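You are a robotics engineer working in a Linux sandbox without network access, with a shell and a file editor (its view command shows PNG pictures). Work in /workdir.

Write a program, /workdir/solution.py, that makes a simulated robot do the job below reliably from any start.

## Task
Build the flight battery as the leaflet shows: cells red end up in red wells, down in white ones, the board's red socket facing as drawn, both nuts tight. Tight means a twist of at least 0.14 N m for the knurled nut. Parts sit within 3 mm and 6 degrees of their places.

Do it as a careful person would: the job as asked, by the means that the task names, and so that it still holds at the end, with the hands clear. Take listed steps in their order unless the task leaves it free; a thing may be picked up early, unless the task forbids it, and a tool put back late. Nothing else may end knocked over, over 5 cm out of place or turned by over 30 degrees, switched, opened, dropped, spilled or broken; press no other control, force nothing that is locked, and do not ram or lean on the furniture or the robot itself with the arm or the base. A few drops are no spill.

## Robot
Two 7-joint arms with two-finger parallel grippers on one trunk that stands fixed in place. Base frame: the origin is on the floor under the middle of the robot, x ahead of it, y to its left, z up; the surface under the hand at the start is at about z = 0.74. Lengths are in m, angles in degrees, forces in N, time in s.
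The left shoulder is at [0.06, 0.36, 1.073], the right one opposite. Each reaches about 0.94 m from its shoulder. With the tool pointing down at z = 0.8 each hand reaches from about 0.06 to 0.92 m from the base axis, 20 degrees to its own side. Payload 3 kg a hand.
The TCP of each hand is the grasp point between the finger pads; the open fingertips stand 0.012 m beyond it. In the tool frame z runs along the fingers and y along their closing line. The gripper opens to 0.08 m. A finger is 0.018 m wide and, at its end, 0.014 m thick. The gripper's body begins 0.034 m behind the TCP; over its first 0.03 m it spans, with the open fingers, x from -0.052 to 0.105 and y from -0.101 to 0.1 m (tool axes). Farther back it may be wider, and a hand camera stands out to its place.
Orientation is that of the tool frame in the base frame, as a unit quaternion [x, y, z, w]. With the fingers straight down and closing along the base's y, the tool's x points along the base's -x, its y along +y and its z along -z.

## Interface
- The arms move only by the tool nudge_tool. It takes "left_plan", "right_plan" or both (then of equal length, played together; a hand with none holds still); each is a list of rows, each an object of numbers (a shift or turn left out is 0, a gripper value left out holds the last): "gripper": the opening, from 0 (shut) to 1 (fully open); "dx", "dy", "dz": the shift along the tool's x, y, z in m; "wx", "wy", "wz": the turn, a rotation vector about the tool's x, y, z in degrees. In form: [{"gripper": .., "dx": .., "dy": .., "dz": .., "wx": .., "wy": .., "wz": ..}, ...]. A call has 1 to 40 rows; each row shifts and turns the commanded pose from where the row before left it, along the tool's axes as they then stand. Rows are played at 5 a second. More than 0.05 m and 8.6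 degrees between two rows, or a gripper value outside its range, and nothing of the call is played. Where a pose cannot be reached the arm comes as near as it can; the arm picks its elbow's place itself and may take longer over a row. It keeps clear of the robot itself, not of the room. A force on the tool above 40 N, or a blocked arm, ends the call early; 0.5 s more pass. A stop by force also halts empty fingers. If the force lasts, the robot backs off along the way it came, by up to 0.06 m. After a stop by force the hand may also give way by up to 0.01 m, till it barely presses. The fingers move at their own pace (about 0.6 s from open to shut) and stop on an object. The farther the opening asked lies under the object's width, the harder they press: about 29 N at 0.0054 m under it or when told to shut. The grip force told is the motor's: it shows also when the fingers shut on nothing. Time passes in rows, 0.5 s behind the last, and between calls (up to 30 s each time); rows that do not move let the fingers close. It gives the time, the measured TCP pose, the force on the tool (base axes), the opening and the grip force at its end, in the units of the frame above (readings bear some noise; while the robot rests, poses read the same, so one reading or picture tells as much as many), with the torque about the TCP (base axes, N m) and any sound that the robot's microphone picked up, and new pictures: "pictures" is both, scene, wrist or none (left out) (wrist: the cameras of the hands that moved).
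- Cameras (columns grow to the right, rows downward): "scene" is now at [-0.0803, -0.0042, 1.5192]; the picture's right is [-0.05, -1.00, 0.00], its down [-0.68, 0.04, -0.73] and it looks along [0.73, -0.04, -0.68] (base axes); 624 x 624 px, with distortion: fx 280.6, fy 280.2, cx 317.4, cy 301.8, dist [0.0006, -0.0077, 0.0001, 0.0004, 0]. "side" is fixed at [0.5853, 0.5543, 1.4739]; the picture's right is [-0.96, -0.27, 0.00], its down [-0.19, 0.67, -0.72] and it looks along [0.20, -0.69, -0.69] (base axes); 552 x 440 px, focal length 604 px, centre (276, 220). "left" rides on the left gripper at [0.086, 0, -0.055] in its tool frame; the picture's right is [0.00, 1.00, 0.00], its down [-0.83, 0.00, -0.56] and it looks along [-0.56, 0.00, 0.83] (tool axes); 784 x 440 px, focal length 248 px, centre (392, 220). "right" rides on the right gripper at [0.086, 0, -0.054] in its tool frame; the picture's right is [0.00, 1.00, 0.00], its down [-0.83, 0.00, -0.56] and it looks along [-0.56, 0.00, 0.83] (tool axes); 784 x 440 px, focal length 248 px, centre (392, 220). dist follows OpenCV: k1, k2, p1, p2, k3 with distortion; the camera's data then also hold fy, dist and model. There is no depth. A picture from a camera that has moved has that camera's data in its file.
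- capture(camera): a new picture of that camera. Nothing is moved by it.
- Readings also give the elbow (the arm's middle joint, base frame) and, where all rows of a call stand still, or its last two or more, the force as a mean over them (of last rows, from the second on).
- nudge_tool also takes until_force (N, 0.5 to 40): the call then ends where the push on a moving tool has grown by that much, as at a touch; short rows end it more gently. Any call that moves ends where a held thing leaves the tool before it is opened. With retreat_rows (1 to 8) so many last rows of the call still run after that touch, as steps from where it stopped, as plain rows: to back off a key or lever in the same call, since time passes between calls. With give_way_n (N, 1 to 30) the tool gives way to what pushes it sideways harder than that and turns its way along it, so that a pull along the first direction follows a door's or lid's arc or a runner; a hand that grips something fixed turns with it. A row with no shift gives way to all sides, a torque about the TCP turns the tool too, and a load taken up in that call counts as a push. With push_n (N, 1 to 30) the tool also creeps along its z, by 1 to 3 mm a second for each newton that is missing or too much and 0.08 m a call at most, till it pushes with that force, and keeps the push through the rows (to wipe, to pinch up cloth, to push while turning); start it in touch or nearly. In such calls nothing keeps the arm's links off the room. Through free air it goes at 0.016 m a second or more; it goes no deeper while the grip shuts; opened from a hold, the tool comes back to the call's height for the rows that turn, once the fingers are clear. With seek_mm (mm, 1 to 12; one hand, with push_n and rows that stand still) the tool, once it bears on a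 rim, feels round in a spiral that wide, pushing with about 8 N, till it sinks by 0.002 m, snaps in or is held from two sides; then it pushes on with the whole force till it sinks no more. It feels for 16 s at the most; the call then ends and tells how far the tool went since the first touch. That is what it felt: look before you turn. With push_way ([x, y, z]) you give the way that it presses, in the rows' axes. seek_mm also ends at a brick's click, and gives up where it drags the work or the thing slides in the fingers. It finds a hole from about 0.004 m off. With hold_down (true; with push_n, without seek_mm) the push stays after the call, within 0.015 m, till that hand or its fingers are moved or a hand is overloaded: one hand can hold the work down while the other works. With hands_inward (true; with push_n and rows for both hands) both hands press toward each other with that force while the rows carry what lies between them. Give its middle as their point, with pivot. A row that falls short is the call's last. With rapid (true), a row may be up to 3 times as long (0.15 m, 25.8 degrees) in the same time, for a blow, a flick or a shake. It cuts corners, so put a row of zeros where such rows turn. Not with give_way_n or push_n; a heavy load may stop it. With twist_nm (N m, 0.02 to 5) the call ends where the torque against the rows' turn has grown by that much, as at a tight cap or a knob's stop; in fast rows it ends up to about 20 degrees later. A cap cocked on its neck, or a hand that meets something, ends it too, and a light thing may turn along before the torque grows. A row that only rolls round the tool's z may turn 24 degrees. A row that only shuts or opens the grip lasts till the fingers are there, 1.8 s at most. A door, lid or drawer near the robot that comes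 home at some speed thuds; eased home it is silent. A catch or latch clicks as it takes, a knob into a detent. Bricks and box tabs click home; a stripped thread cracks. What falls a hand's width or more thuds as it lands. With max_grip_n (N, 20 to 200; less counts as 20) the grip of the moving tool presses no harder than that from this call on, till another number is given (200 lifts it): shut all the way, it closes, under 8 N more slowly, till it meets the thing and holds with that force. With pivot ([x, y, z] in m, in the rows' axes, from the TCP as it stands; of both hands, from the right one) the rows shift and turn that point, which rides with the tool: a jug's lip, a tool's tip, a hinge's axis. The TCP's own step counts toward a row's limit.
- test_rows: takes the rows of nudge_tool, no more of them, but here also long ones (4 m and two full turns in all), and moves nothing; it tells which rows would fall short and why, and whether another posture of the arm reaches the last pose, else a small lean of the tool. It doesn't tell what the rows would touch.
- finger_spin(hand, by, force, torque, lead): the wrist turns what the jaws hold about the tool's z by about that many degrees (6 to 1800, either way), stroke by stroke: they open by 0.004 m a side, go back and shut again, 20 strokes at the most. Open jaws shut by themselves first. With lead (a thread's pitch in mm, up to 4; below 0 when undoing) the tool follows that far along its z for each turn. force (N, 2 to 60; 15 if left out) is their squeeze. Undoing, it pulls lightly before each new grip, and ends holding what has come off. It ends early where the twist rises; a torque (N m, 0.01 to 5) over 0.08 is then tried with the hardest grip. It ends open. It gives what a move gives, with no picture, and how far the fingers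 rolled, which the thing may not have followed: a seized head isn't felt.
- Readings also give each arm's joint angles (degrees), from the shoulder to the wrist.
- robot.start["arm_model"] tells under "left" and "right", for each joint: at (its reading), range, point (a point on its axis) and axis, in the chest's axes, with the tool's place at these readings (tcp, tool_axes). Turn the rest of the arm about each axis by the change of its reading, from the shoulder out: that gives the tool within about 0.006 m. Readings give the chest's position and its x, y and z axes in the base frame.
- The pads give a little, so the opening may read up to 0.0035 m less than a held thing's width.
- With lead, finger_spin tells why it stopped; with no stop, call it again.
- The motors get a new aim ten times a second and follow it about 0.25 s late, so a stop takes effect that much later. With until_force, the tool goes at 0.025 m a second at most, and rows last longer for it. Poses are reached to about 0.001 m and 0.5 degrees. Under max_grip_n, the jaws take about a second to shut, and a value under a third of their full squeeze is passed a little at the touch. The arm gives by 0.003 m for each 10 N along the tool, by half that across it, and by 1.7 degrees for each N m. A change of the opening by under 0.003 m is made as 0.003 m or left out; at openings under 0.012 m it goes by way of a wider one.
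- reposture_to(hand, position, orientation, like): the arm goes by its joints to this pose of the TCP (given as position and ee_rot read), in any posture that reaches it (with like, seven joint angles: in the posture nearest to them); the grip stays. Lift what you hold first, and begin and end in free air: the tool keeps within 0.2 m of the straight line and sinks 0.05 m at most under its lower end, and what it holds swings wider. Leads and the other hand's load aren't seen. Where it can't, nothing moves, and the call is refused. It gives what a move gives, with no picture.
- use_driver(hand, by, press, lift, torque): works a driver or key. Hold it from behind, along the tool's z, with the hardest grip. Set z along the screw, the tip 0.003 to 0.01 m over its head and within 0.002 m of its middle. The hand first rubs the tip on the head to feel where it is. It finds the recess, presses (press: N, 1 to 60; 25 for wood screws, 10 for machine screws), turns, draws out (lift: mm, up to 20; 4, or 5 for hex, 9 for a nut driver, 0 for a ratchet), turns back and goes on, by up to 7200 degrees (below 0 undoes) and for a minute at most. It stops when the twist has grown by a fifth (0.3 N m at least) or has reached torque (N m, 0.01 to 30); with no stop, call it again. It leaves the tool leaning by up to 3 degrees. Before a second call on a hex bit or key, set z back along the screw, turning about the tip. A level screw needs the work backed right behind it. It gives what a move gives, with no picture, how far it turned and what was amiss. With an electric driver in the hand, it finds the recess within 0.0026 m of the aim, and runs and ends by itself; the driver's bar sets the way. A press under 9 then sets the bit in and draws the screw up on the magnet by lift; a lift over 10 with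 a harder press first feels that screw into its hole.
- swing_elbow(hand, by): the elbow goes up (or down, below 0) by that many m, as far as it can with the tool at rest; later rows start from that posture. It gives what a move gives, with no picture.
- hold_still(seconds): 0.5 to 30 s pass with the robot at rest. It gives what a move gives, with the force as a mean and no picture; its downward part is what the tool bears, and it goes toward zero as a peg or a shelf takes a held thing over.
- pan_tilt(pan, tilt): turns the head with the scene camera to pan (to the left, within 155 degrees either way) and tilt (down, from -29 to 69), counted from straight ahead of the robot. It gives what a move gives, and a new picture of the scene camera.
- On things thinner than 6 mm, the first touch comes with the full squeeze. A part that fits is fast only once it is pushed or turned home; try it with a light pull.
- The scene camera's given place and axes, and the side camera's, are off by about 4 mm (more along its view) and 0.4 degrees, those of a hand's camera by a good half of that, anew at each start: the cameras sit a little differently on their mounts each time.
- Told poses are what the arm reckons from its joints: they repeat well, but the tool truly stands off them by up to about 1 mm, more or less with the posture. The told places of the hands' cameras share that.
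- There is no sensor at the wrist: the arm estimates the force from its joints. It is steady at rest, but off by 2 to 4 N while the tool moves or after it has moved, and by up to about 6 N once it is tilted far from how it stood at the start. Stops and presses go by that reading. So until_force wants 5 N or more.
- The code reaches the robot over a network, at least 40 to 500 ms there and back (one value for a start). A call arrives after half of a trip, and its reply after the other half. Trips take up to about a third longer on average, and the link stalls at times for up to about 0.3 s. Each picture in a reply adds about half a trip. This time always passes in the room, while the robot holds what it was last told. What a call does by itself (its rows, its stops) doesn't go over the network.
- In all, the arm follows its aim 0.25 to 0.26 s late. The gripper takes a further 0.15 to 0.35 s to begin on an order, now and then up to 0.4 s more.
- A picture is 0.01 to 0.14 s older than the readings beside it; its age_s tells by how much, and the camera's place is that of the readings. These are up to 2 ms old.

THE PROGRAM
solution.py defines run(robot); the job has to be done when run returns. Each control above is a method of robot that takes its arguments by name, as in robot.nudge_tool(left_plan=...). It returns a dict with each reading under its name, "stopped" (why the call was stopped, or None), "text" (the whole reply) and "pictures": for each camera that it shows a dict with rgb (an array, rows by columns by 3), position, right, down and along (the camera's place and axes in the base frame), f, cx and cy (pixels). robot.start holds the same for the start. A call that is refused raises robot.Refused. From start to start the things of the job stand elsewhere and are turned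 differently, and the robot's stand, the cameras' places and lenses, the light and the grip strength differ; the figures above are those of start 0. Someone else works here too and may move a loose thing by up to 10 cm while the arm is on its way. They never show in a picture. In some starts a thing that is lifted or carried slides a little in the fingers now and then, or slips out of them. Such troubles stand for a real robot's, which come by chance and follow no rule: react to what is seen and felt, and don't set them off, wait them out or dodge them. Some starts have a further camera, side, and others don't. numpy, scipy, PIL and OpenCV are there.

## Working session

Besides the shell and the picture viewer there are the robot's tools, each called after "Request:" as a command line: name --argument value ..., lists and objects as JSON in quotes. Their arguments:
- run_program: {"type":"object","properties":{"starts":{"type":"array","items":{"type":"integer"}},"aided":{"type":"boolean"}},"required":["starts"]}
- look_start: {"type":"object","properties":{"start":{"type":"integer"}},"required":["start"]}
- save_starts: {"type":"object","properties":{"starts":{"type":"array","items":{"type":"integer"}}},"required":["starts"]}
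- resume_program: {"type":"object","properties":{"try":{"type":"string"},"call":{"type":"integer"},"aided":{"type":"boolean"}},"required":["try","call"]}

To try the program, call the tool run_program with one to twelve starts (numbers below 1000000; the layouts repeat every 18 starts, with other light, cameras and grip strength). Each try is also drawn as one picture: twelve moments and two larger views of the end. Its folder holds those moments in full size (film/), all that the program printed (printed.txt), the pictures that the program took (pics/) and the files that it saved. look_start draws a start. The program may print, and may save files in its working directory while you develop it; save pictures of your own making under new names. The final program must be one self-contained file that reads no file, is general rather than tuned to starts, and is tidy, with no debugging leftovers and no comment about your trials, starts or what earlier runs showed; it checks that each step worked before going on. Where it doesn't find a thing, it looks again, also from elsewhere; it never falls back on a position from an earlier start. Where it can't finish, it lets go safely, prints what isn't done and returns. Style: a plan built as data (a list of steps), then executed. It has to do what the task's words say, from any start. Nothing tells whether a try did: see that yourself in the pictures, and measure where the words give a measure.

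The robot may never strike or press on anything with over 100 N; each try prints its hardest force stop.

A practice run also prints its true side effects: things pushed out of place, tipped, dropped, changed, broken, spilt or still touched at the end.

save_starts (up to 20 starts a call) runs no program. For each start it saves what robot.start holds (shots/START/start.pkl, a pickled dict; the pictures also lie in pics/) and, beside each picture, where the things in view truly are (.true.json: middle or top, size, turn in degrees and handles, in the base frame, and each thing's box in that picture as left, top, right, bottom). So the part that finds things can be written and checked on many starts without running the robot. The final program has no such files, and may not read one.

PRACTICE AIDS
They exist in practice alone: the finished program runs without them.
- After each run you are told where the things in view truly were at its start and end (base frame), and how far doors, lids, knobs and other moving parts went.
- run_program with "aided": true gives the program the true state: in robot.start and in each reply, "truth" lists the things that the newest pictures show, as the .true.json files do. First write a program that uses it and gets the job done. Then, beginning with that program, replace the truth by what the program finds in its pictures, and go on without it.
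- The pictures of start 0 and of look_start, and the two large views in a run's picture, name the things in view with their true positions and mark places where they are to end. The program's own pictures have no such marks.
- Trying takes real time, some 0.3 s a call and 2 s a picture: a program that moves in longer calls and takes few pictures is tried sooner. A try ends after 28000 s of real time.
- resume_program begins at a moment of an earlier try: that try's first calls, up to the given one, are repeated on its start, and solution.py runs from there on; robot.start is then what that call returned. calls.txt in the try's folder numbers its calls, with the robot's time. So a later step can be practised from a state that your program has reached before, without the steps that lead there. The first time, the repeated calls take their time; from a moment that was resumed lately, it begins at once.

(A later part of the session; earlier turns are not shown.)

```bash
cd /workdir; cat src/a_geometry.py src/b_models.py
```

```text
"""Builds the flight battery: six cells, the spacer, the board and two nuts.

The parts are found with the hand cameras by fitting simple solid models to
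the pictures. Poses are 4 x 4 matrices in the base frame, lengths are in
metres and angles in degrees; the sizes of models are given in millimetres.
"""
import contextlib
import copy
import functools
import itertools
from dataclasses import dataclass, field, replace

import cv2
import numpy as np
from scipy import ndimage
from scipy.spatial.transform import Rotation

MM = 0.001
HANDS = ("left", "right")
TABLE = 0.74


# ---------------------------------------------------------------- geometry

def pose(position=(0, 0, 0), rotation=np.eye(3)):
    matrix = np.eye(4)
    matrix[:3, :3], matrix[:3, 3] = rotation, position
    return matrix


def shift(x=0.0, y=0.0, z=0.0):
    return pose((x, y, z))


def rotated(vector):
    """The turn by a rotation vector in degrees."""
    return pose(rotation=cv2.Rodrigues(np.radians(vector))[0])


def turn(axis, degrees):
    return rotated(np.eye(3)["xyz".index(axis)] * degrees)


def inverse(frame):
    return pose(-frame[:3, :3].T @ frame[:3, 3], frame[:3, :3].T)


def apply(frame, points):
    return np.asarray(points) @ frame[:3, :3].T + frame[:3, 3]


def unit(vectors):
    return vectors / np.maximum(np.linalg.norm(vectors, axis=-1, keepdims=True), 1e-12)


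def wrap(degrees):
    return (degrees + 180) % 360 - 180


def heading(vector):
    return np.degrees(np.arctan2(vector[1], vector[0]))


def distance(a, b):
    return np.linalg.norm(a[:3, 3] - b[:3, 3])


def rotation_between(a, b):
    """Rotation vector in degrees, in the axes of a, that turns a into b."""
    return Rotation.from_matrix(a[:3, :3].T @ b[:3, :3]).as_rotvec(degrees=True)


def angle_between(a, b):
    return np.linalg.norm(rotation_between(a, b))


def flat(x, y, z, yaw=0.0):
    return shift(x, y, z) @ turn("z", yaw)


def raised(frame, by):
    return shift(z=by) @ frame


def lifted(frame, level):
    return raised(frame, max(level - frame[2, 3], 0))


def downward(position, yaw=0.0, pitch=0.0):
    """Tool pose with the fingers down; a positive pitch leans them toward the camera."""
    return flat(*position, yaw) @ turn("y", 180 + pitch)


# ------------------------------------------------------------------ models

@dataclass(frozen=True)
class Solid:
    """An upright prism whose outline is a rounded rectangle, in millimetres.

    colour names what its edges are found by. Of a "body" the silhouette is
    used, of a "plate" or a "ring" the top edge, and of a "lit" top the edge
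    against its shaded flank; a "hole" is a gap in that colour.
    """
    x: float
    y: float
    length: float
    width: float
    corner: float
    low: float
    high: float
    colour: str = ""
    kind: str = "body"

    @property
    def filled(self):
        return self.kind != "hole"

    def outside(self, points):
        """Signed distance of points from the outline, seen from above."""
        inner = np.array([self.length, self.width]) / 2 - self.corner
        q = np.abs(points[..., :2] - (self.x, self.y)) - inner
        return np.linalg.norm(np.maximum(q, 0), axis=-1) + np.minimum(q.max(-1), 0) - self.corner

    def gap(self, points):
        """Signed distance of points from the solid."""
        beside = self.outside(points)
        beyond = np.maximum(self.low - points[..., 2], points[..., 2] - self.high)
        return np.hypot(beside.clip(0), beyond.clip(0)) + np.maximum(beside, beyond).clip(max=0)

    def outline(self, spacing=2.5):
        """Points around the outline and their outward normals."""
        a, b = self.length / 2 - self.corner, self.width / 2 - self.corner
        points, normals = [], []
        for quarter, (along, across) in enumerate([(b, a), (a, b)] * 2):
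            out = turn("z", 90 * quarter)[:2, :2]
            count = round(2 * along / spacing)
            for t in (np.arange(count) + 0.5) / max(count, 1):
                points.append(out @ (across + self.corner, (2 * t - 1) * along))
                normals.append(out[:, 0])
            count = max(round(self.corner * np.pi / 2 / spacing), 5) if self.corner else 0
            for t in (np.arange(count) + 0.5) / max(count, 1):
                normal = out @ (np.cos(t * np.pi / 2), np.sin(t * np.pi / 2))
                points.append(out @ (across, along) + self.corner * normal)
                normals.append(normal)
        return np.array(points) + (self.x, self.y), np.array(normals)

    def edges(self, eye):
        """Edge points as seen from the eye, their tangents, and the way out of the colour."""
        points, normals = cached_outline(self)
        facing = ((eye[:2] - points) * normals).sum(1) > 0
        outward = np.c_[normals, np.zeros(len(normals))] * (-1 if self.kind == "hole" else 1)
        tangents = np.cross((0, 0, 1), outward)
        top = np.c_[points, np.full(len(points), self.high)]
        if self.kind == "lit":
            return top[facing], tangents[facing], outward[facing]
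        if self.kind != "body":
            return top, tangents, outward
        foot = np.c_[points, np.full(len(points), self.low)]
        upper, lower = facing != (eye[2] > self.high), facing != (eye[2] < self.low)
        parts = [(top[upper], tangents[upper], outward[upper] + (0, 0, 1)),
                 (foot[lower], tangents[lower], outward[lower] - (0, 0, 1))]
        if self.length == self.width == 2 * self.corner:
            toward = eye[:2] - (self.x, self.y)
            spread = np.arccos(min(self.corner / np.linalg.norm(toward), 1))
            heights = np.arange(self.low + 1.5, self.high - 1, 2.0)
            for angle in np.radians(heading(toward)) + np.array([-spread, spread]):
                out = np.tile((np.cos(angle), np.sin(angle), 0), (len(heights), 1))
                line = out * self.corner + (self.x, self.y, 0) + np.outer(heights, (0, 0, 1))
                parts.append((line, np.tile((0, 0, 1.0), (len(heights), 1)), out))
        return tuple(np.vstack(column) for column in zip(*parts))

    def hides(self, points, eye, margin):
        """Which points lie behind or inside this solid as seen from the eye."""
        middle = np.array([self.x, self.y, (self.low + self.high) / 2])
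        half = np.array([self.length, self.width, self.high - self.low]) / 2 + margin
        ray = eye - points
        ray[np.abs(ray) < 1e-9] = 1e-9
        a, b = (middle - half - points) / ray, (middle + half - points) / ray
        enter, leave = np.minimum(a, b).max(1).clip(0), np.maximum(a, b).min(1)
        halfway = points + ray * ((enter + leave) / 2)[:, None]
        return (enter < np.minimum(leave, 1)) & (self.outside(halfway) < margin)

    def placed(self, frame):
        """The solid in another frame, in which it still stands upright and square."""
        x, y, z = np.round(apply(frame, (self.x * MM, self.y * MM, 0)) / MM, 1)
        low, high = sorted(z + np.sign(frame[2, 2]) * np.array([self.low, self.high]))
        return replace(self, x=x, y=y, low=low, high=high)

    def corners(self, margin=0.0):
        return np.array([(self.x + a * (self.length / 2 + margin), self.y + b * (self.width / 2 + margin), z)
                         for a in (-1, 1) for b in (-1, 1) for z in (self.low - margin, self.high + margin)])


cached_outline = functools.lru_cache(maxsize=None)(Solid.outline)


def disc(x, y, diameter, low, high, colour="", kind="body"):
    return Solid(x, y, diameter, diameter, diameter / 2, low, high, colour, kind)


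STUDS, STUD_TOP = (-48.0, 48.0), 80.0
WELLS = {(x, y): "red" if (x == 0) == (y > 0) else "white" for y in (-17.5, 17.5) for x in (-24.0, 0.0, 24.0)}
WELL_TOP, WELL_FLOOR = 22.6, 4.7
PLATE = 4.2             # the thickness of the base's plate and of the cell holder's
CELL_END, CELL_WIDTH = 32.5, 18.0
SPACER_SEAT, BOARD_SEAT = 60.0, 71.2
NUT_SEAT, THREAD_START, NUT_HEIGHT, NUT_WIDTH = 73.2, 77.5, 13.0, 19.7

BASE = (Solid(0, 0, 117.4, 73.4, 0, 0, PLATE, "green", "plate"), Solid(0, 0, 72, 58, 11, PLATE, 21),
        *(disc(x, y, 23.5, 21, WELL_TOP, colour, "ring") for (x, y), colour in WELLS.items()),
        *(disc(x, 0, 4, PLATE, STUD_TOP) for x in STUDS))
CELL = (disc(0, 0, 18, -32, 20.4, "blue"), disc(0, 0, 18.2, 20.4, 31.5, "red"),
        disc(0, 0, 7.4, 32.1, 32.1, "red", "hole"), disc(0, 0, 14.5, -32.2, -32.2, "blue", "hole"))
SPACER = (Solid(0, 0, 71.8, 58, 9.5, 9.8, 11.4, "amber"), Solid(0, 0, 114, 20, 8.3, 9.8, 11.4, "amber"),
          *(disc(x, y, 24, 0.6, 9.8, "amber") for x, y in WELLS),
          *(disc(x, 0, 16, 0.3, 9.8, "amber") for x in STUDS),
          *(disc(x, y, 12.3, 11.4, 11.4, "amber", "hole") for x, y in WELLS),
          *(disc(x, 0, 5.3, 11.4, 11.4, "amber", "hole") for x in STUDS))
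BOARD = (Solid(0, 0, 72, 57.6, 9.5, 0, 2, "green"), Solid(0, 0, 113.6, 19, 8, 0, 2, "green"),
         Solid(0, 0, 24.6, 16, 0, 2, 16.5, "amber"), Solid(0, -25.6, 19.8, 5.4, 0, 2, 8.1, "red"),
         *(disc(x, y, 6.8, 2.3, 2.3, "green", "hole") for x, y in WELLS),
         *(disc(x, 0, 5.3, 2, 2, "green", "hole") for x in STUDS))
NUT = (disc(0, 0, NUT_WIDTH, 0, NUT_HEIGHT, "white", "lit"), disc(0, 0, 4.5, 0, NUT_HEIGHT, "white", "hole"))
VEILED = (BASE[0], Solid(0, 0, 72, 58, 9, PLATE, 75), Solid(0, 0, 116, 20, 9, 60, 90))    # a pack, however full
SLEEVE = (disc(0, 0, 24, 0, 12),)     # one of the cell holder's, above its plate


@functools.lru_cache(maxsize=None)
def surface(solids):
    """Points on the faces and flanks of a model, in metres."""
    points = []
    for solid in solids:
        if solid.filled:
            rim, middle = solid.outline(4.0)[0], np.array([solid.x, solid.y])
            face = np.vstack([rim, (rim[::3] + middle) / 2, middle])
            points += [np.c_[face, np.full(len(face), z)] for z in (solid.low, solid.high)]
            points += [np.c_[rim, np.full(len(rim), z)][::3] for z in np.arange(solid.low + 9, solid.high - 4, 9)]
    return np.vstack(points) * MM


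def lowest(solids, frame):
    return min(apply(frame, solid.corners() * MM)[:, 2].min() for solid in solids)


@dataclass(frozen=True)
class Grip:
    """One way to take a resting part; the measures are in millimetres."""
    tips: float         # the height of the fingertips above the part's foot
    yaws: tuple
    opening: float
    width: float
    x: float = 0.0
    y: float = 0.0
    cost: float = 0.0
    makeshift: bool = False     # whether it only serves to take the part elsewhere
    pitches: tuple = (0, -8, -16, -24, -32, -40, 8, 16)


@dataclass(frozen=True, eq=False)
class Rest:
    """One way in which a part can rest on the table."""
    name: str
    solids: tuple       # the part's model
    top: tuple          # what it looks like from above
    period: int         # the turn after which it looks the same; 0 if it is round
    grips: tuple
    lie: np.ndarray = field(default_factory=pose)   # the model's frame over its foot


ALL_ROUND = tuple(range(0, 360, 15))
BY_THE_TOP = (Grip(46, ALL_ROUND, 28, CELL_WIDTH),)
BY_AN_END = tuple(Grip(tips, (yaw,), opening, CELL_WIDTH, x, 0, cost) for yaw, x in ((0, -21), (180, 21))
                  for tips, opening, cost in ((3, 36, 0), (5.5, 27, 4)))
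ANYHOW = (*(Grip(5, (0, 180), 26, CELL_WIDTH, x, 0, 0, True) for x in (-30, -14, -7, 0, 7, 14, 30)),
          *(Grip(tips, (90, 270), 75, 2 * CELL_END, 0, 0, tips, True) for tips in (4, 8)))
LYING = Rest("cell", CELL, (Solid(-6, 0, 53, 18, 0, 0, 10, "blue"), Solid(26.5, 0, 12, 18, 0, 0, 10, "red")), 360,
             BY_AN_END + ANYHOW, shift(z=CELL_WIDTH / 2 * MM) @ turn("y", 90))
RESTS = (
    Rest("base", BASE, BASE, 360, tuple(Grip(48, ALL_ROUND, 28, 4, x) for x in STUDS)),
    Rest("cell", CELL, (disc(0, 0, 18, 0, 65, "red"), disc(0, 0, 7, 0, 65, "red", "hole")), 0,
         BY_THE_TOP, shift(z=CELL_END * MM)),
    Rest("cell", CELL, (disc(0, 0, 18, 0, 65, "blue"), disc(0, 0, 13, 0, 65, "blue", "hole")), 0,
         BY_THE_TOP, shift(z=CELL_END * MM) @ turn("x", 180)),
    LYING,
    Rest("spacer", SPACER, SPACER[:2], 180,
         (Grip(2.5, (0, 180), 72, 58), Grip(2, (90,), 80, 72, 0, -24.5, 6), Grip(2, (270,), 80, 72, 0, 24.5, 6))),
    Rest("board", BOARD, BOARD[:4], 360, (Grip(5, (90, 270), 38, 24), Grip(10, (0, 180), 30, 16, cost=3))),
    Rest("nut", NUT, (), 0, (Grip(3.5, ALL_ROUND, 34, NUT_WIDTH),)),
)
ON_RIM = Rest("nut", NUT, (Solid(1.5, 0, 10, 15, 0, 0, 17, "white"), Solid(-5, 0, 3.2, 5, 0, 0, 17, "white")), 360,
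              tuple(Grip(4, (yaw,), opening, NUT_WIDTH, 4, 0, cost, True, (pitch,))
                    for yaw, pitch in ((180, -24), (0, 45)) for opening, cost in ((38, 0), (27, 4))),
              shift(-NUT_HEIGHT / 2 * MM, 0, NUT_WIDTH / 2 * MM) @ turn("y", 90))
KIT = {"base": 1, "cell": 6, "spacer": 1, "board": 1, "nut": 2}


def finger_solids(opening):
    """The fingers in the tool's frame."""
    half = opening / MM / 2
    return tuple(Solid(0, side * (half + thick / 2), 18, thick, 0, low, high)
                 for side in (-1, 1) for thick, low, high in ((14, -9, 12), (20, -21, -9), (27, -34, -21)))


HAND_BODY = (Solid(0, 0, 54, 202, 10, -100, -34), Solid(-40, 0, 24, 32, 0, -87, -42),
             Solid(91, 0, 34, 30, 0, -100, -49), Solid(50, 0, 50, 40, 0, -100, -60), disc(0, 0, 110, -290, -100))
```

```bash
cd /workdir; cat src/c_vision.py
```

```text
# ------------------------------------------------------------------ vision

FULL_COLOUR = {"green": 0.05, "red": 0.12, "amber": 0.12, "blue": 0.08}
FREE_ROWS = 404     # the hand's body fills the rows of a picture below this


class View:
    """A hand camera's picture, with the pose it was taken from."""

    def __init__(self, picture, tool, mount, opening, balance):
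        self.tool, self.opening = tool, opening
        self.eye = tool @ mount
        self.focus = picture["f"]
        self.centre = np.array([picture["cx"], picture["cy"]]) - 0.5
        self.rgb = np.minimum(picture["rgb"][:FREE_ROWS] * balance, 255 * balance.min()).astype(np.float32)
        self.in_front = [(finger_solids(opening), tool)]
        self.layers, self.mask = {}, None

    def behind(self, things):
        """The same view with these things, given as solids with their pose, standing in front of all else."""
        view = copy.copy(self)
        view.in_front, view.mask = self.in_front + things, None
        return view

    def project(self, points):
        local = apply(inverse(self.eye), points)
        return self.centre + self.focus * local[..., :2] / np.maximum(local[..., 2:], 1e-3)

    def within(self, pixels, border=3):
        return ((pixels > border) & (pixels < np.array(self.rgb.shape[1::-1]) - 1 - border)).all(-1)

    def amount(self, colour):
        """How much of the colour each pixel holds, in grey levels."""
        if colour not in self.layers:
            r, g, b = cv2.split(self.rgb)
            self.layers[colour] = np.maximum(0, {
                "green": lambda: g - np.maximum(r, b),
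                "red": lambda: r - g - np.abs(g - b),
                "amber": lambda: np.minimum(r, g) - b,
                "blue": lambda: b - np.maximum(r, g),
                "black": lambda: 255 - (r + g + b) / 3,
                "white": lambda: np.minimum(np.minimum(r, g), b),
            }[colour]())
        return self.layers[colour]

    def share(self, colour):
        """From 0 where a pixel lacks the colour to 1 where it plainly has it."""
        return (self.amount(colour) / (sum(cv2.split(self.rgb)) + 30) / FULL_COLOUR[colour]).clip(0, 1)

    def sample(self, layer, pixels):
        pixels = pixels.astype(np.float32)
        return cv2.remap(layer, pixels[..., 0], pixels[..., 1], cv2.INTER_LINEAR,
                         borderMode=cv2.BORDER_REPLICATE)

    def open_pixels(self):
        """1 where the fingers, and what they hold, leave the picture free."""
        if self.mask is None:
            self.mask = np.ones(self.rgb.shape[:2], np.float32)
            for solids, frame in self.in_front:
                for solid in solids:
                    corners = self.project(apply(frame, solid.corners(1.5) * MM)).round().astype(np.int32)
                    cv2.fillConvexPoly(self.mask, cv2.convexHull(corners), 0)
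        return self.mask

    def from_above(self, layer, points):
        """The layer's values at a grid of points, and where the view has any."""
        pixels = self.project(points)
        return self.sample(layer, pixels), self.within(pixels) * (self.sample(self.open_pixels(), pixels) > 0.99)

    def hidden(self, points, things, margin):
        """Which points the things, given as solids with their pose, hide from this view."""
        hidden = np.zeros(len(points), bool)
        for solids, frame in things:
            back = inverse(frame)
            local, eye = apply(back, points) / MM, apply(back, self.eye[:3, 3]) / MM
            for solid in solids:
                if solid.filled:
                    hidden |= solid.hides(local, eye, margin)
        return hidden


def visible_edges(view, solids, frame, others=()):
    """The model's edges that the view can show: points, tangents, ways out and colours."""
    eye = apply(inverse(frame), view.eye[:3, 3]) / MM
    found = {number: solid.edges(eye) for number, solid in enumerate(solids) if solid.colour}
    points, tangents, outward = (np.vstack(column) for column in zip(*found.values()))
    owners = np.repeat(list(found), [len(edges[0]) for edges in found.values()])
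    colours, filled = (np.array(column)[owners] for column in zip(*((s.colour, s.filled) for s in solids)))
    world, toward = apply(frame, points * MM), unit(eye - points)
    keep = view.within(view.project(world)) & ~view.hidden(world, [*view.in_front, *others], 1.0)
    for number, solid in enumerate(solids):
        if solid.filled:
            # An edge is lost behind any solid, and also in front of one of its own colour.
            depth = np.where(filled & (colours == solid.colour), -150, 0.1)
            beside = points + 0.3 * outward + depth[:, None] * toward
            keep[keep] = (owners[keep] == number) | ~solid.hides(beside[keep], eye, 0.0)
    return points[keep] * MM, tangents[keep], outward[keep], colours[keep]


def match_edges(view, frame, edges, reach):
    """Seeks each edge across itself: its normal in the picture, its offset, and whether it showed."""
    points, tangents, outward, colours = edges
    pixels = view.project(apply(frame, points))
    along = unit(view.project(apply(frame, points + 1e-4 * tangents)) - pixels)
    normals = along[:, ::-1] * (1, -1)
    out = view.project(apply(frame, points + 1e-4 * outward)) - pixels
    normals *= np.sign((out * normals).sum(1))[:, None]
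    steps = np.arange(-reach - 1.5, reach + 1.6, 0.5)
    lines = pixels[:, None] + steps[:, None] * normals[:, None]
    falls = np.zeros((len(points), len(steps) - 4))
    for colour in set(colours):
        mine = colours == colour
        profile = sum(view.sample(view.amount(colour), lines[mine] + side * along[mine, None])
                      for side in (-1, 0, 1)) / 3
        falls[mine] = profile[:, :-4] + profile[:, 1:-3] - profile[:, 3:-1] - profile[:, 4:]
    nearness = 1 - 0.5 * (steps[3:-3] / reach) ** 2
    best = (falls[:, 1:-1] * nearness).argmax(1) + 1
    before, peak, after = (falls[np.arange(len(best)), best + k] for k in (-1, 0, 1))
    offsets = steps[best + 2] + (0.25 * (before - after) / np.minimum(before - 2 * peak + after, -1e-6)).clip(-1, 1)
    showed = (peak > np.where(np.isin(colours, ("white", "black")), 25, 10)) & (peak >= np.maximum(before, after) * 0.97)
    return normals, offsets, showed


@dataclass
class Fit:
    pose: np.ndarray
    quality: float      # the share of the visible edges that lie where the model has them
    count: int          # how many edge points that are


def fit(views, solids, start, spread, others=(), reaches=(6, 4, 3, 2, 2), edges_of=visible_edges):
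    """Moves the model onto its edges in the views.

    spread tells how far off the start may be, along the model's axes in
    millimetres and about them in degrees.
    """
    scale = np.array(spread, float) * np.repeat([MM, np.pi / 180], 3)
    frame, moved = start, np.zeros(6)
    for reach in reaches:
        slopes, offsets, seen = [], [], 0
        for view in views:
            edges = edges_of(view, solids, frame, others)
            if not len(edges[0]):
                continue
            normals, offset, showed = match_edges(view, frame, edges, reach)
            points, normals = edges[0][showed], normals[showed]
            here = view.project(apply(frame, points))
            nudges = [np.tile(axis, (len(points), 1)) for axis in np.eye(3)]
            nudges += [np.cross(axis, points) for axis in np.eye(3)]
            slopes.append(np.column_stack([((view.project(apply(frame, points + 1e-5 * nudge)) - here)
                                            * normals).sum(1) / 1e-5 for nudge in nudges]) * scale)
            offsets.append(offset[showed])
            seen += len(showed)
        if sum(map(len, offsets)) < 6:
            return Fit(start, 0.0, 0)
        slopes, offsets = np.vstack(slopes), np.concatenate(offsets)
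        step = np.zeros(6)
        for tolerance in np.linspace(reach, max(reach / 4, 0.5), 5):
            weights = 1 / (1 + ((offsets - slopes @ step) / tolerance) ** 2) ** 2
            step = np.linalg.solve(slopes.T @ (slopes * weights[:, None]) + np.eye(6),
                                   slopes.T @ (weights * offsets) - moved)
        moved += step
        change = moved * scale
        frame = start @ pose(change[:3], Rotation.from_rotvec(change[3:]).as_matrix())
    count = int((np.abs(offsets - slopes @ step) < 1.0).sum())
    return Fit(frame, count / seen, count)


def pad_edges(view, *_):
    """The edges of the black finger pads that face the hand's camera."""
    half = view.opening / MM / 2
    front, back, top, tip = 8.9, -7.65, -5.9, 9.5
    rows = []
    for side in (-1, 1):
        rows += [((front, side * (half + 9.43), z), (0, 0, 1), (0, side, 0)) for z in np.linspace(-4, 8, 12)]
        rows += [((x, side * (half + 7.97), top), (1, 0, 0), (0, side, 0)) for x in np.linspace(-6, 7, 12)]
        for y in side * (half + np.linspace(1.5, 7, 6)):
            rows += [((front, y, tip), (0, 1, 0), (0, 0, 1)), ((back, y, top), (0, 1, 0), (-1, 0, 0))]
    points, tangents, outward = np.array(rows, float).transpose(1, 0, 2)
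    return points * MM, tangents, outward, np.full(len(rows), "black")


def true_mount(view):
    """Where the camera really sits on the tool, judged by the fingers it sees; None if they don't show."""
    starts = [view.tool @ shift(0, y, z) for y in (0, -3 * MM, 3 * MM) for z in (0, -3 * MM, 3 * MM)]
    best = max((fit([view], (), start, (4, 4, 4, 0.25, 0.01, 0.25), reaches=(10, 6, 4, 2, 2), edges_of=pad_edges)
                for start in starts), key=lambda result: result.quality)
    return inverse(best.pose) @ view.eye if best.quality > 0.65 else None


def table_grid(window, step):
    xs, ys = np.arange(window[0], window[1], step), np.arange(window[2], window[3], step)
    return np.stack(np.meshgrid(xs, ys, [TABLE], indexing="ij"), -1)[:, :, 0]


@functools.lru_cache(maxsize=None)
def stencil(top, colour, height, yaw, step):
    """Weights that respond to the colour inside the top faces at this height and to its lack beside them."""
    band = 4 * step / MM
    reach = max(np.hypot(abs(s.x) + s.length / 2, abs(s.y) + s.width / 2) for s in top) + band
    ticks = np.arange(-round(reach * MM / step), round(reach * MM / step) + 1) * step / MM
    points = np.stack(np.meshgrid(ticks, ticks, indexing="ij"), -1) @ turn("z", yaw)[:2, :2]

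    def nearest(solids):
        return np.min([s.outside(points) for s in solids] + [np.full(points.shape[:2], np.inf)], 0)

    mine = [s for s in top if (s.colour, s.high) == (colour, height)]
    faces, holes = nearest([s for s in mine if s.filled]), nearest([s for s in mine if not s.filled])
    covers = nearest([s for s in top if s.filled and s.high > height])
    alike = nearest([s for s in top if s.filled and s.colour == colour])
    inside = (faces < 0) & (holes > 0) & (covers > 0)
    if any(s.kind == "ring" for s in mine):
        inside &= faces > -3
    lacks = [area / area.sum() for area in ((faces < band) & (alike > 0), holes < 0) if area.any()]
    if inside.sum() * (step / MM) ** 2 < 70:
        return None
    return (inside / inside.sum() - sum(lacks) / len(lacks)).astype(np.float32)


def mean_from_above(views, layer_of, points, steep=False):
    """The mean of the views' layers at a grid of points; if steep, mostly of those that look straight down."""
    values, weights = zip(*(view.from_above(layer_of(view), points) for view in views))
    if steep:
        weights = [known * unit(view.eye[:3, 3] - points)[..., 2] ** 8 for view, known in zip(views, weights)]
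    return (np.sum(np.multiply(values, weights), 0) / np.sum(weights, 0).clip(1e-9)).astype(np.float32)


def colour_scores(views, top, points, step, yaws):
    """How well the top faces' colours are met at each grid point, for each yaw."""
    faces = {(s.colour, s.high) for s in top if s.filled and s.colour in FULL_COLOUR}
    maps = {(colour, height): mean_from_above(views, lambda view: view.share(colour), points + (0, 0, height * MM))
            for colour, height in faces}
    scores = []
    for yaw in yaws:
        stencils = {face: stencil(top, *face, yaw, step) for face in faces}
        scores.append(np.mean([cv2.filter2D(maps[face], -1, weights)
                               for face, weights in stencils.items() if weights is not None], 0))
    return np.array(scores)


def nut_scores(views, points, step):
    """How much each grid point looks like a dark hole in a plain, bright, colourless ring."""
    ticks = np.arange(-6, 7) * step / MM
    ring = (np.abs(np.hypot(*np.meshgrid(ticks, ticks)) - 5.8) < 0.8).astype(np.uint8)
    top = points + (0, 0, NUT_HEIGHT * MM)
    scores = []
    for view in views:
        level, known = view.from_above(view.amount("white") / np.median(view.amount("white")), top)
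        tint, _ = view.from_above(np.max([view.share(colour) for colour in FULL_COLOUR], 0), top)
        darkest, brightest = cv2.erode(level, ring), cv2.dilate(level, ring)
        score = (darkest - level - (brightest - darkest) / 2) / darkest.clip(0.7)
        score = score.clip(0) * cv2.erode(known.astype(np.uint8), ring) * (cv2.blur(tint, (15, 15)) < 0.3)
        scores.append(2 * cv2.dilate(score, np.ones((3, 3))) + 0.2 * score)
    return np.sort(scores, 0)[-3:].mean(0, keepdims=True)


def scan(views, rest, window, allowed, most, level=0.0):
    """Likely feet of a part that rests in the window, this high over the table; the likeliest first."""
    step = 3 * MM if rest.period else 1.25 * MM
    points, yaws = table_grid(window, step) + (0, 0, level), range(0, rest.period or 1, 10)
    scores = colour_scores(views, rest.top, points, step, yaws) if rest.top else nut_scores(views, points, step)
    best, which = scores.max(0), scores.argmax(0)
    return [flat(*points[peak], yaws[which[peak]]) for peak in peaks(best * allowed(points), most)]


def nuts_on_rims(views, window, allowed, most):
    """Likely feet of nuts that stand on their rims, with scores: a lone glinting block with a stub of collar."""
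    def glint(view):
        white = view.amount("white")
        return ((white / (cv2.medianBlur(white.astype(np.uint8), 51) + np.float32(1)) - 1) / 0.3).clip(-0.5, 1)

    points, yaws = table_grid(window, MM), range(0, 360, 10)
    bright = mean_from_above(views, glint, points + (0, 0, ON_RIM.top[0].high * MM), steep=True)
    around, scores = np.mgrid[-17:18, -17:18].transpose(1, 2, 0), []
    for yaw in yaws:
        away = np.min([solid.outside(around @ turn("z", yaw)[:2, :2]) for solid in ON_RIM.top], 0)
        inside = (0.5 - away).clip(0, 1)
        beside = (away < 6) * (1 - inside)
        scores.append(cv2.filter2D(bright, -1, inside / inside.sum() - beside / beside.sum()))
    ring = (np.abs(np.linalg.norm(around, axis=2) - 16) < 1).astype(np.uint8)
    alone = 1 - cv2.dilate(cv2.blur(bright, (7, 7)), ring).clip(0)
    best, which = np.max(scores, 0), np.argmax(scores, 0)
    return [(flat(*points[peak], yaws[which[peak]]), best[peak] * alone[peak])
            for peak in peaks(best * allowed(points), most)]


def peaks(scores, most):
    found = np.argwhere((scores == ndimage.maximum_filter(scores, 13)) & (scores > 0.1))
    return sorted(map(tuple, found), key=lambda peak: -scores[peak])[:most]


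def leaning_cells(views, window, allowed, most, known):
    """Likely poses of cells that lean any way at all: a red cap with blue next to it, of no known thing."""
    masked = {colour: [view.behind([([s for s in solids if s.colour == colour], frame) for solids, frame in known])
                       for view in views] for colour in ("red", "blue")}

    def colour_at(colour, points):
        return mean_from_above(masked[colour], lambda view: view.share(colour), points)

    grid = table_grid(window, 3 * MM)
    points = np.array([grid + (0, 0, height * MM) for height in range(9, 100, 5)])
    red = ndimage.uniform_filter([colour_at("red", layer) * allowed(grid) for layer in points], 3)
    turns = [turn("z", yaw) @ turn("y", tilt) for yaw in range(0, 360, 8) for tilt in range(2, 180, 8)]
    poses = []
    for peak in peaks(red, most):
        bodies = points[peak] - np.array([np.outer((15, 27, 39, 51), way[:3, 2]) for way in turns]) * MM
        blue = colour_at("blue", bodies).mean(1) * (bodies[:, -1, 2] > TABLE + 4 * MM)
        if blue.max() > 0.5:
            poses.append(pose(points[peak]) @ turns[blue.argmax()] @ shift(z=-26 * MM))
    return poses


def plain_regions(view):
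    """Numbers the large, even areas of a picture, such as the table top; all else is 0."""
    logs = cv2.GaussianBlur(np.log(view.rgb + 20), (0, 0), 1.0)
    slope = np.hypot(*np.gradient(logs, axis=(0, 1))).max(2)
    plain = cv2.erode(((slope < 0.02) * view.open_pixels()).astype(np.uint8), np.ones((3, 3)))
    _, labels, stats, _ = cv2.connectedComponentsWithStats(plain, connectivity=4)
    labels *= stats[labels, cv2.CC_STAT_AREA] > 6000
    return cv2.dilate(labels.astype(np.float32), np.ones((5, 5)))
```

```bash
cd /workdir; cat src/d_bench.py src/e_arms.py
```

```text
# ------------------------------------------------------------------- bench

WINDOW, GRID = (0.40, 1.14, -0.62, 0.54), 0.005
REACH = (0.40, 0.94, -0.62, 0.54)
HEAP_HEIGHT, LEAFLET_HEIGHT, LEAFLET_SLOPE = 0.016, 0.27, 2.75
SEEN, WELL_SEEN = 0.45, 0.65        # qualities of a fit
FAR_REACHES, NEAR_REACHES = (6, 4, 3, 2, 2), (9, 6, 4, 2, 2)
NEARBY = [shift(x * MM, y * MM) for x, y in ((0, 0), (5, 0), (-5, 0), (0, 5), (0, -5))]


@dataclass(eq=False)
class Part:
    rest: Rest
    pose: np.ndarray        # in the base frame, or in the tool's while it is held
    quality: float = 1.0    # how well it was seen
    askew: bool = False     # whether it leans on something

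    @property
    def name(self):
        return self.rest.name

    @property
    def solids(self):
        return self.rest.solids

    @property
    def foot(self):
        return self.pose @ inverse(self.rest.lie)


def nearest_rest(name, frame):
    """The rest that a part in this pose comes nearest to, and the pose rolled to suit it if the part is round."""
    if name in ("cell", "nut"):
        axis = frame[:3, 2]
        frame = flat(*frame[:3, 3], heading(axis)) @ turn("y", np.degrees(np.arccos(axis[2].clip(-1, 1))))
    rest = max((rest for rest in RESTS if rest.name == name), key=lambda rest: frame[2, :3] @ rest.lie[2, :3])
    foot = frame @ inverse(rest.lie)
    return rest, frame if rest.period else foot @ turn("z", -heading(foot[:3, 0])) @ rest.lie


def sighting(views, guess, others, reaches):
    """A part as the views nearest to it show it, if it is about where it is guessed to be."""
    upright = np.abs(guess.rest.lie[2, :3])
    spread = (4, 4, 4, 6, 6, 6) if guess.askew else (*(4 - 3.7 * upright), *(0.01 + 6 * upright))
    facing = [view for view in views if view.within(view.project(guess.pose[:3, 3]))]
    nearest, start = sorted(facing, key=lambda view: distance(view.eye, guess.pose))[:3], guess.pose
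    if not nearest:
        return replace(guess, quality=0.0)
    if guess.askew:
        start = fit(nearest, guess.solids, start, (6, 6, 6, 10, 10, 10), others, (12, 9, 6, 4)).pose
    fits = sorted((fit([view], guess.solids, start, spread, others, reaches) for view in nearest),
                  key=lambda result: -result.quality)
    seen = replace(guess, pose=fits[0].pose, quality=np.mean([result.quality for result in fits[:2]]))
    if seen.askew:
        seen.rest, seen.pose = nearest_rest(seen.name, seen.pose)
        seen.pose = raised(seen.pose, max(TABLE - lowest(seen.solids, seen.pose), 0))
        seen.quality -= 0.1     # the freer fit has to be plainly the better one
    return seen


def best_of(parts):
    return max(parts, key=lambda part: part.quality)


def square_edges(corners):
    """The rectangle that suits a convex outline: each side's outward normal, and how far out it lies."""
    sides = (np.roll(corners, 1, 0) - corners) @ (1, 1j)
    yaw = np.angle((np.abs(sides) * np.exp(4j * np.angle(sides))).sum(), deg=True) / 4
    normals = np.array([turn("z", yaw + by)[:2, 0] for by in (0, 90, 180, 270)])
    return normals, (corners @ normals.T).max(0)


class Bench:
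    """What is known of the table and of the things on it."""

    def __init__(self):
        self.parts = []         # all that rest on the table, the pack among them
        self.pack = None        # the base, with all that is built onto it
        self.built = []         # the seats that are filled
        self.tried = []         # the tool's poses at the grasps of the present step
        self.grid = table_grid(WINDOW, GRID)
        self.heights = np.zeros(self.grid.shape[:2])    # of the things that are no parts
        self.top = np.ones(self.grid.shape[:2], bool)   # the stretch of table that the kit lies on
        self.normals, self.edges = square_edges(1.15 * np.array([(1, 0), (0, 1), (-1, 0), (0, -1)]))
        self.sleeves = []
        self.mapped = False

    @staticmethod
    def at(layer, points):
        index = ((points[..., :2] - WINDOW[::2]) / GRID).round().astype(int).clip(0, np.array(layer.shape) - 1)
        return layer[index[..., 0], index[..., 1]]

    def inland(self, point):
        """How far a point is from each of the table's edges."""
        return self.edges - self.normals @ point[:2]

    def named(self, name):
        return [part for part in self.parts if part.name == name]

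    def wanted(self, name):
        """How many such parts are not built in yet."""
        return KIT[name] - sum(seat.name == name for seat in self.built)

    def missing(self):
        return [name for name in KIT if len(self.named(name)) < self.wanted(name)]

    def fill(self, seat, filled=True):
        """Notes whether a seat holds its part."""
        self.built = [each for each in self.built if each is not seat] + [seat] * filled
        solids = sum((each.solids for each in self.built), BASE)
        self.pack.rest = replace(self.pack.rest, solids=solids, top=solids)

    def things(self, *but):
        """The models of the resting parts with their poses."""
        return [(part.solids, part.pose) for part in self.parts if part not in but]

    def obstacles(self, *but):
        """Points on the resting parts and on all that is no part."""
        heaps = (self.grid + self.heights[..., None] * (0, 0, 1))[::2, ::2][self.heights[::2, ::2] > 0]
        things = self.things(*but) + [(SLEEVE, foot) for foot in self.sleeves]
        return np.vstack([heaps, *(apply(frame, surface(solids)) for solids, frame in things)])

    def footprint(self, things):
        """How far each grid point is from the things, seen from above."""
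        taken = np.zeros(self.grid.shape[:2], np.uint8)
        for solids, frame in things:
            cells = ((apply(frame, surface(solids))[:, :2] - WINDOW[::2]) / GRID).round().astype(np.int32)
            cv2.fillConvexPoly(taken, cv2.convexHull(cells[:, ::-1].copy()), 1)
        return ndimage.distance_transform_edt(taken == 0) * GRID if things else np.ones(taken.shape)

    def free_space(self, *but):
        """How far each grid point is from the parts, from all that is no part and from the table's edge."""
        return np.minimum(self.footprint(self.things(*but)),
                          GRID * ndimage.distance_transform_edt(self.top & (self.heights == 0)))

    def on_pack(self, frame):
        local = apply(inverse(self.pack.pose), frame[:3, 3]) / MM
        return self.pack in self.parts and BASE[0].outside(local) < 0

    def resting(self, rest, foot):
        """A part that rests flat at this place, on the table or on the plate that is there."""
        if rest.name == "base" or not self.mapped:
            on_plate = rest.name == "cell"
        else:
            on_plate = self.at(self.heights, foot[:3, 3]) > 0 or self.on_pack(foot)
        foot = flat(*foot[:2, 3], TABLE + on_plate * PLATE * MM, heading(foot[:3, 0]))
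        return Part(rest, foot @ rest.lie, askew=rest is LYING)

    def look_for(self, part, view):
        """A resting part as a close view shows it: at its place, else near it, else leaning there."""
        others = self.things(part)
        if part.rest is ON_RIM:     # it shows well only from straight above
            return part
        if part is self.pack:
            return self.look_for_pack([view], others, NEAR_REACHES)
        guesses = [self.resting(part.rest, part.foot)] + [part] * part.askew
        seen = best_of(sighting([view], guess, others, NEAR_REACHES) for guess in guesses)
        if seen.quality < WELL_SEEN:
            seen = best_of(sighting([view], replace(guess, pose=by @ guess.pose), others, NEAR_REACHES)
                           for guess in guesses for by in NEARBY)
        if seen.quality < WELL_SEEN:
            seen = best_of([seen, sighting([view], replace(seen, askew=True), others, NEAR_REACHES)])
        return seen

    def look_for_pack(self, views, others, reaches):
        """The pack as the views show it: at its place, else farther off, and by its plate if something covers it."""
        pack, veiled = self.pack, replace(self.pack.rest, solids=VEILED, top=VEILED, period=180)
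        seen = sighting(views, self.resting(pack.rest, pack.pose), others, reaches)
        if seen.quality < WELL_SEEN:
            window = np.repeat(pack.pose[:2, 3], 2) + (-0.2, 0.2, -0.2, 0.2)
            for foot in [by @ pack.pose for by in NEARBY] + scan(views, veiled, window, lambda points: True, 3):
                foot = foot @ turn("z", 180 * (foot[:3, 0] @ pack.pose[:3, 0] < 0))
                whole, plate = (sighting(views, self.resting(rest, foot), others, reaches)
                                for rest in (pack.rest, veiled))
                seen = best_of([seen, whole, Part(pack.rest, plate.pose, min(plate.quality - 0.2, SEEN + 0.03))])
        return seen

    def read(self, views):
        """Finds the parts anew, and maps the table unless that is done."""
        regions = [plain_regions(view) for view in views]
        bare, seen = np.any([(known * plain > 0.5, known > 0) for plain, known in (
            view.from_above(np.sign(numbers), self.grid) for view, numbers in zip(views, regions))], 0)
        likely = (ndimage.distance_transform_edt(~bare) * GRID < 0.055) & ndimage.binary_dilation(~bare)
        if self.mapped:
            likely = self.heights < 0.04
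        self.parts = []
        for name in KIT:
            self.parts += self.find(views, name, likely)
            if not self.parts:
                return
            self.pack = self.parts[0]
        if not self.mapped:
            self.map_table(views, regions, seen & ~bare)

    def find(self, views, name, likely):
        """The parts of this name: those that rest flat and, if they are too few, those that lean or lie higher."""
        wanted, others = self.wanted(name), self.things(*self.parts[1:])
        if name == "base" and self.built:
            return self.best([self.look_for_pack(views, others, FAR_REACHES)])
        rests = [rest for rest in RESTS if rest.name == name]
        taken = [(seat.solids, self.pack.pose) for seat in self.built] if name == "cell" and self.mapped else others
        allowed = functools.partial(self.at, likely & (self.footprint(taken) > 0))
        guesses = [self.resting(rest, foot) for rest in rests if wanted
                   for foot in scan(views, rest, WINDOW, allowed, wanted + 2, (name == "cell") * 2 * MM)]
        found = [sighting(views, guess, others, FAR_REACHES) for guess in guesses]
        if self.mapped and name != "base" and sum(self.trust(part) > WELL_SEEN for part in self.best(found)) < wanted:
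            found += self.strays(views, rests[0], likely & self.top, others)
        return self.best(found)[:wanted]

    def strays(self, views, rest, likely, others):
        """Parts that have come to rest on other things or in an odd way."""
        found = []
        if rest.name == "cell":
            frames = leaning_cells(views, WINDOW, functools.partial(self.at, likely), self.wanted("cell") + 3,
                                   self.things())
            guesses = [Part(*nearest_rest("cell", frame), askew=True) for frame in frames]
        else:
            if rest.name == "nut":
                free = self.free_space()
                feet = nuts_on_rims(views, REACH, functools.partial(self.at, free > 0), 8)
                found = [Part(ON_RIM, foot @ ON_RIM.lie, SEEN + score / 2) for foot, score in feet if score > 0.12]
                screwed_on = [(seat.solids, self.pack.pose) for seat in self.built if seat.thread]
                likely = likely & (free == 0) & (self.footprint(screwed_on) > 0)
            guesses = [Part(rest, foot, askew=True) for level in (5, 12, 22, 45, 73)
                       for foot in scan(views, rest, WINDOW, functools.partial(self.at, likely), 2, level * MM)]
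        return found + [sighting(views, guess, others, NEAR_REACHES) for guess in guesses]

    def trust(self, part):
        """How well a part was seen, less something for each vain attempt to take it from there."""
        return part.quality - 0.08 * sum(distance(tool, part.pose) < 0.03 for tool in self.tried)

    def best(self, sightings):
        """The good sightings, one for each place, the most trusted first."""
        kept = []
        for part in sorted(sightings, key=lambda part: -part.quality):
            if part.quality > SEEN and all(distance(part.pose, rival.pose) > 0.017 for rival in kept):
                kept.append(part)
        return sorted(kept, key=self.trust, reverse=True)

    def map_table(self, views, regions, covered):
        """Takes what covers the table for the holder if cells stand on it, else for a heap as steep as a leaflet."""
        ring = apply(self.pack.pose, [turn("z", yaw)[:3, 0] * 0.09 for yaw in range(0, 360, 2)])
        votes = np.zeros(self.grid.shape[:2])
        for view, numbers in zip(views, regions):
            around, known = view.from_above(numbers, ring[None])
            around = around[(known > 0) & (around > 0)].round().astype(int)
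            if len(around):
                table = (numbers == np.bincount(around).argmax()).astype(np.float32)
                votes += np.prod(view.from_above(table, self.grid), 0)
        hull = cv2.convexHull(cv2.findNonZero((votes > 1.5).astype(np.uint8)))
        self.top = cv2.fillConvexPoly(np.zeros(votes.shape, np.uint8), hull, 1) > 0
        self.normals, self.edges = square_edges(hull[:, 0, ::-1] * GRID + WINDOW[::2])
        cells = self.named("cell")
        self.sleeves = [cell.foot for cell in cells]
        group = tuple(disc(*cell.pose[:2, 3] / MM, CELL_WIDTH, 0, 0) for cell in cells)
        from_cells = self.footprint([(group, pose())] if cells else [])
        covered = ndimage.binary_opening(covered & (self.footprint(self.things(*cells)) > 0.012), np.ones((6, 6)))
        heaps = covered & (from_cells > 0.03)
        slopes = LEAFLET_SLOPE * GRID * (ndimage.distance_transform_edt(heaps) - 1)
        self.heights = np.where(heaps, slopes.clip(HEAP_HEIGHT, LEAFLET_HEIGHT), (from_cells < 0.013) * PLATE * MM)


# -------------------------------------------------------------------- arms

SIDE = {"left": 1, "right": -1}
FULL_OPENING = 0.08
STILL = {"dz": 0.0}
PLAIN_POSTURE = [0, 12, 0, 105, 0, 62, 0]


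class Setback(Exception):
    """A step went wrong in a way that another attempt may mend."""


def other(hand):
    return "right" if hand == "left" else "left"


def shoulder(hand):
    return np.array([0.06, 0.36 * SIDE[hand], 1.073])


def lean_and_yaw(hand, tool):
    """A tool's lean from straight down, as a rotation vector, and its yaw as the wrist winds to it."""
    x, y, z = tool[:3, 2]
    lean = unit(np.array([y, -x, 0])) * np.degrees(np.arctan2(np.hypot(x, y), -z))
    upright = (rotated(-lean) @ tool)[:3, 0]
    middle = unwound_yaw(hand, tool[:3, 3])
    return lean, middle + wrap(heading(-upright) - middle)


def unwound_yaw(hand, position):
    """The yaw at which the wrist is in the middle of its range."""
    return heading(position - shoulder(hand)) - 45 * SIDE[hand]


def poses_between(hand, start, end, stride):
    """Tool poses along the straight way, close enough together to be rows."""
    (lean, yaw), (last_lean, last_yaw) = lean_and_yaw(hand, start), lean_and_yaw(hand, end)
    angle = np.linalg.norm(last_lean - lean) + abs(last_yaw - yaw)
    count = int(max(distance(start, end) / stride, angle / 8)) + 1
    return [pose(start[:3, 3] + t * (end[:3, 3] - start[:3, 3])) @ rotated(lean + t * (last_lean - lean))
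            @ downward((0, 0, 0), yaw + t * (last_yaw - yaw)) for t in np.arange(1, count + 1) / count]


def row(start, end):
    values = *apply(inverse(start), end[:3, 3]), *rotation_between(start, end)
    return dict(zip(("dx", "dy", "dz", "wx", "wy", "wz"), map(float, values)))


def jaws(opening):
    return {"gripper": opening / FULL_OPENING}


class Arms:
    """Both arms with their cameras, as the latest reply tells them."""

    def __init__(self, robot):
        self.robot, self.reply = robot, robot.start
        self.mounts, self.balances, self.calibrated = {}, {}, set()
        for hand in HANDS:
            picture = robot.start["pictures"][hand]
            eye = pose(picture["position"], np.column_stack([picture[axis] for axis in ("right", "down", "along")]))
            self.mounts[hand] = inverse(self.tool(hand)) @ eye

    def tool(self, hand):
        return pose(self.reply[f"{hand}_position"], Rotation.from_quat(self.reply[f"{hand}_ee_rot"]).as_matrix())

    def opening(self, hand):
        return self.reply[f"{hand}_gripper_width"]

    def view(self, hand):
        """The picture that came with the latest reply."""
        return View(self.reply["pictures"][hand], self.tool(hand), self.mounts[hand],
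                    self.opening(hand), self.balances.get(hand, np.ones(3)))

    def calibrate(self):
        """Learns from the latest pictures where the cameras really sit and what they make of the grey table."""
        for hand in HANDS:
            view = self.view(hand)
            if hand not in self.balances:
                colours, known = view.from_above(view.rgb, table_grid((0.58, 0.82, -0.3, 0.2), 0.01))
                grey = np.median(colours[known > 0], axis=0)
                self.balances[hand] = grey.mean() / grey
            if hand not in self.calibrated and (mount := true_mount(view)) is not None:
                self.mounts[hand] = mount
                self.calibrated.add(hand)

    def unwind(self, hand):
        """Brings a shoulder that has twisted itself back to a plain posture, with the tool where it is."""
        joints = self.reply[f"{hand}_joint angles"]
        if abs(joints[2]) > 35 or joints[1] < -10:
            with contextlib.suppress(self.robot.Refused):
                self.reply = self.robot.reposture_to(hand=hand, position=self.reply[f"{hand}_position"],
                                                     orientation=self.reply[f"{hand}_ee_rot"], like=PLAIN_POSTURE)

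    def rows(self, hand, way, stride=0.04):
        """The rows that lead from where the tool stands through the poses of the way."""
        poses = [self.tool(hand)]
        for end in way:
            poses += poses_between(hand, poses[-1], end, stride)
        return [row(a, b) for a, b in itertools.pairwise(poses)]

    def play(self, plans, look=False, **options):
        """Plays each hand's rows; tells whether they were stopped."""
        length = max(map(len, plans.values())) + look
        for first in range(0, length, 40):
            last = min(first + 40, length)
            self.reply = self.robot.nudge_tool(
                **{f"{hand}_plan": (rows + [STILL] * length)[first:last] for hand, rows in plans.items()},
                pictures="wrist" if look and last == length else "none", **options)
            if self.reply["stopped"]:
                return True
        return False
```

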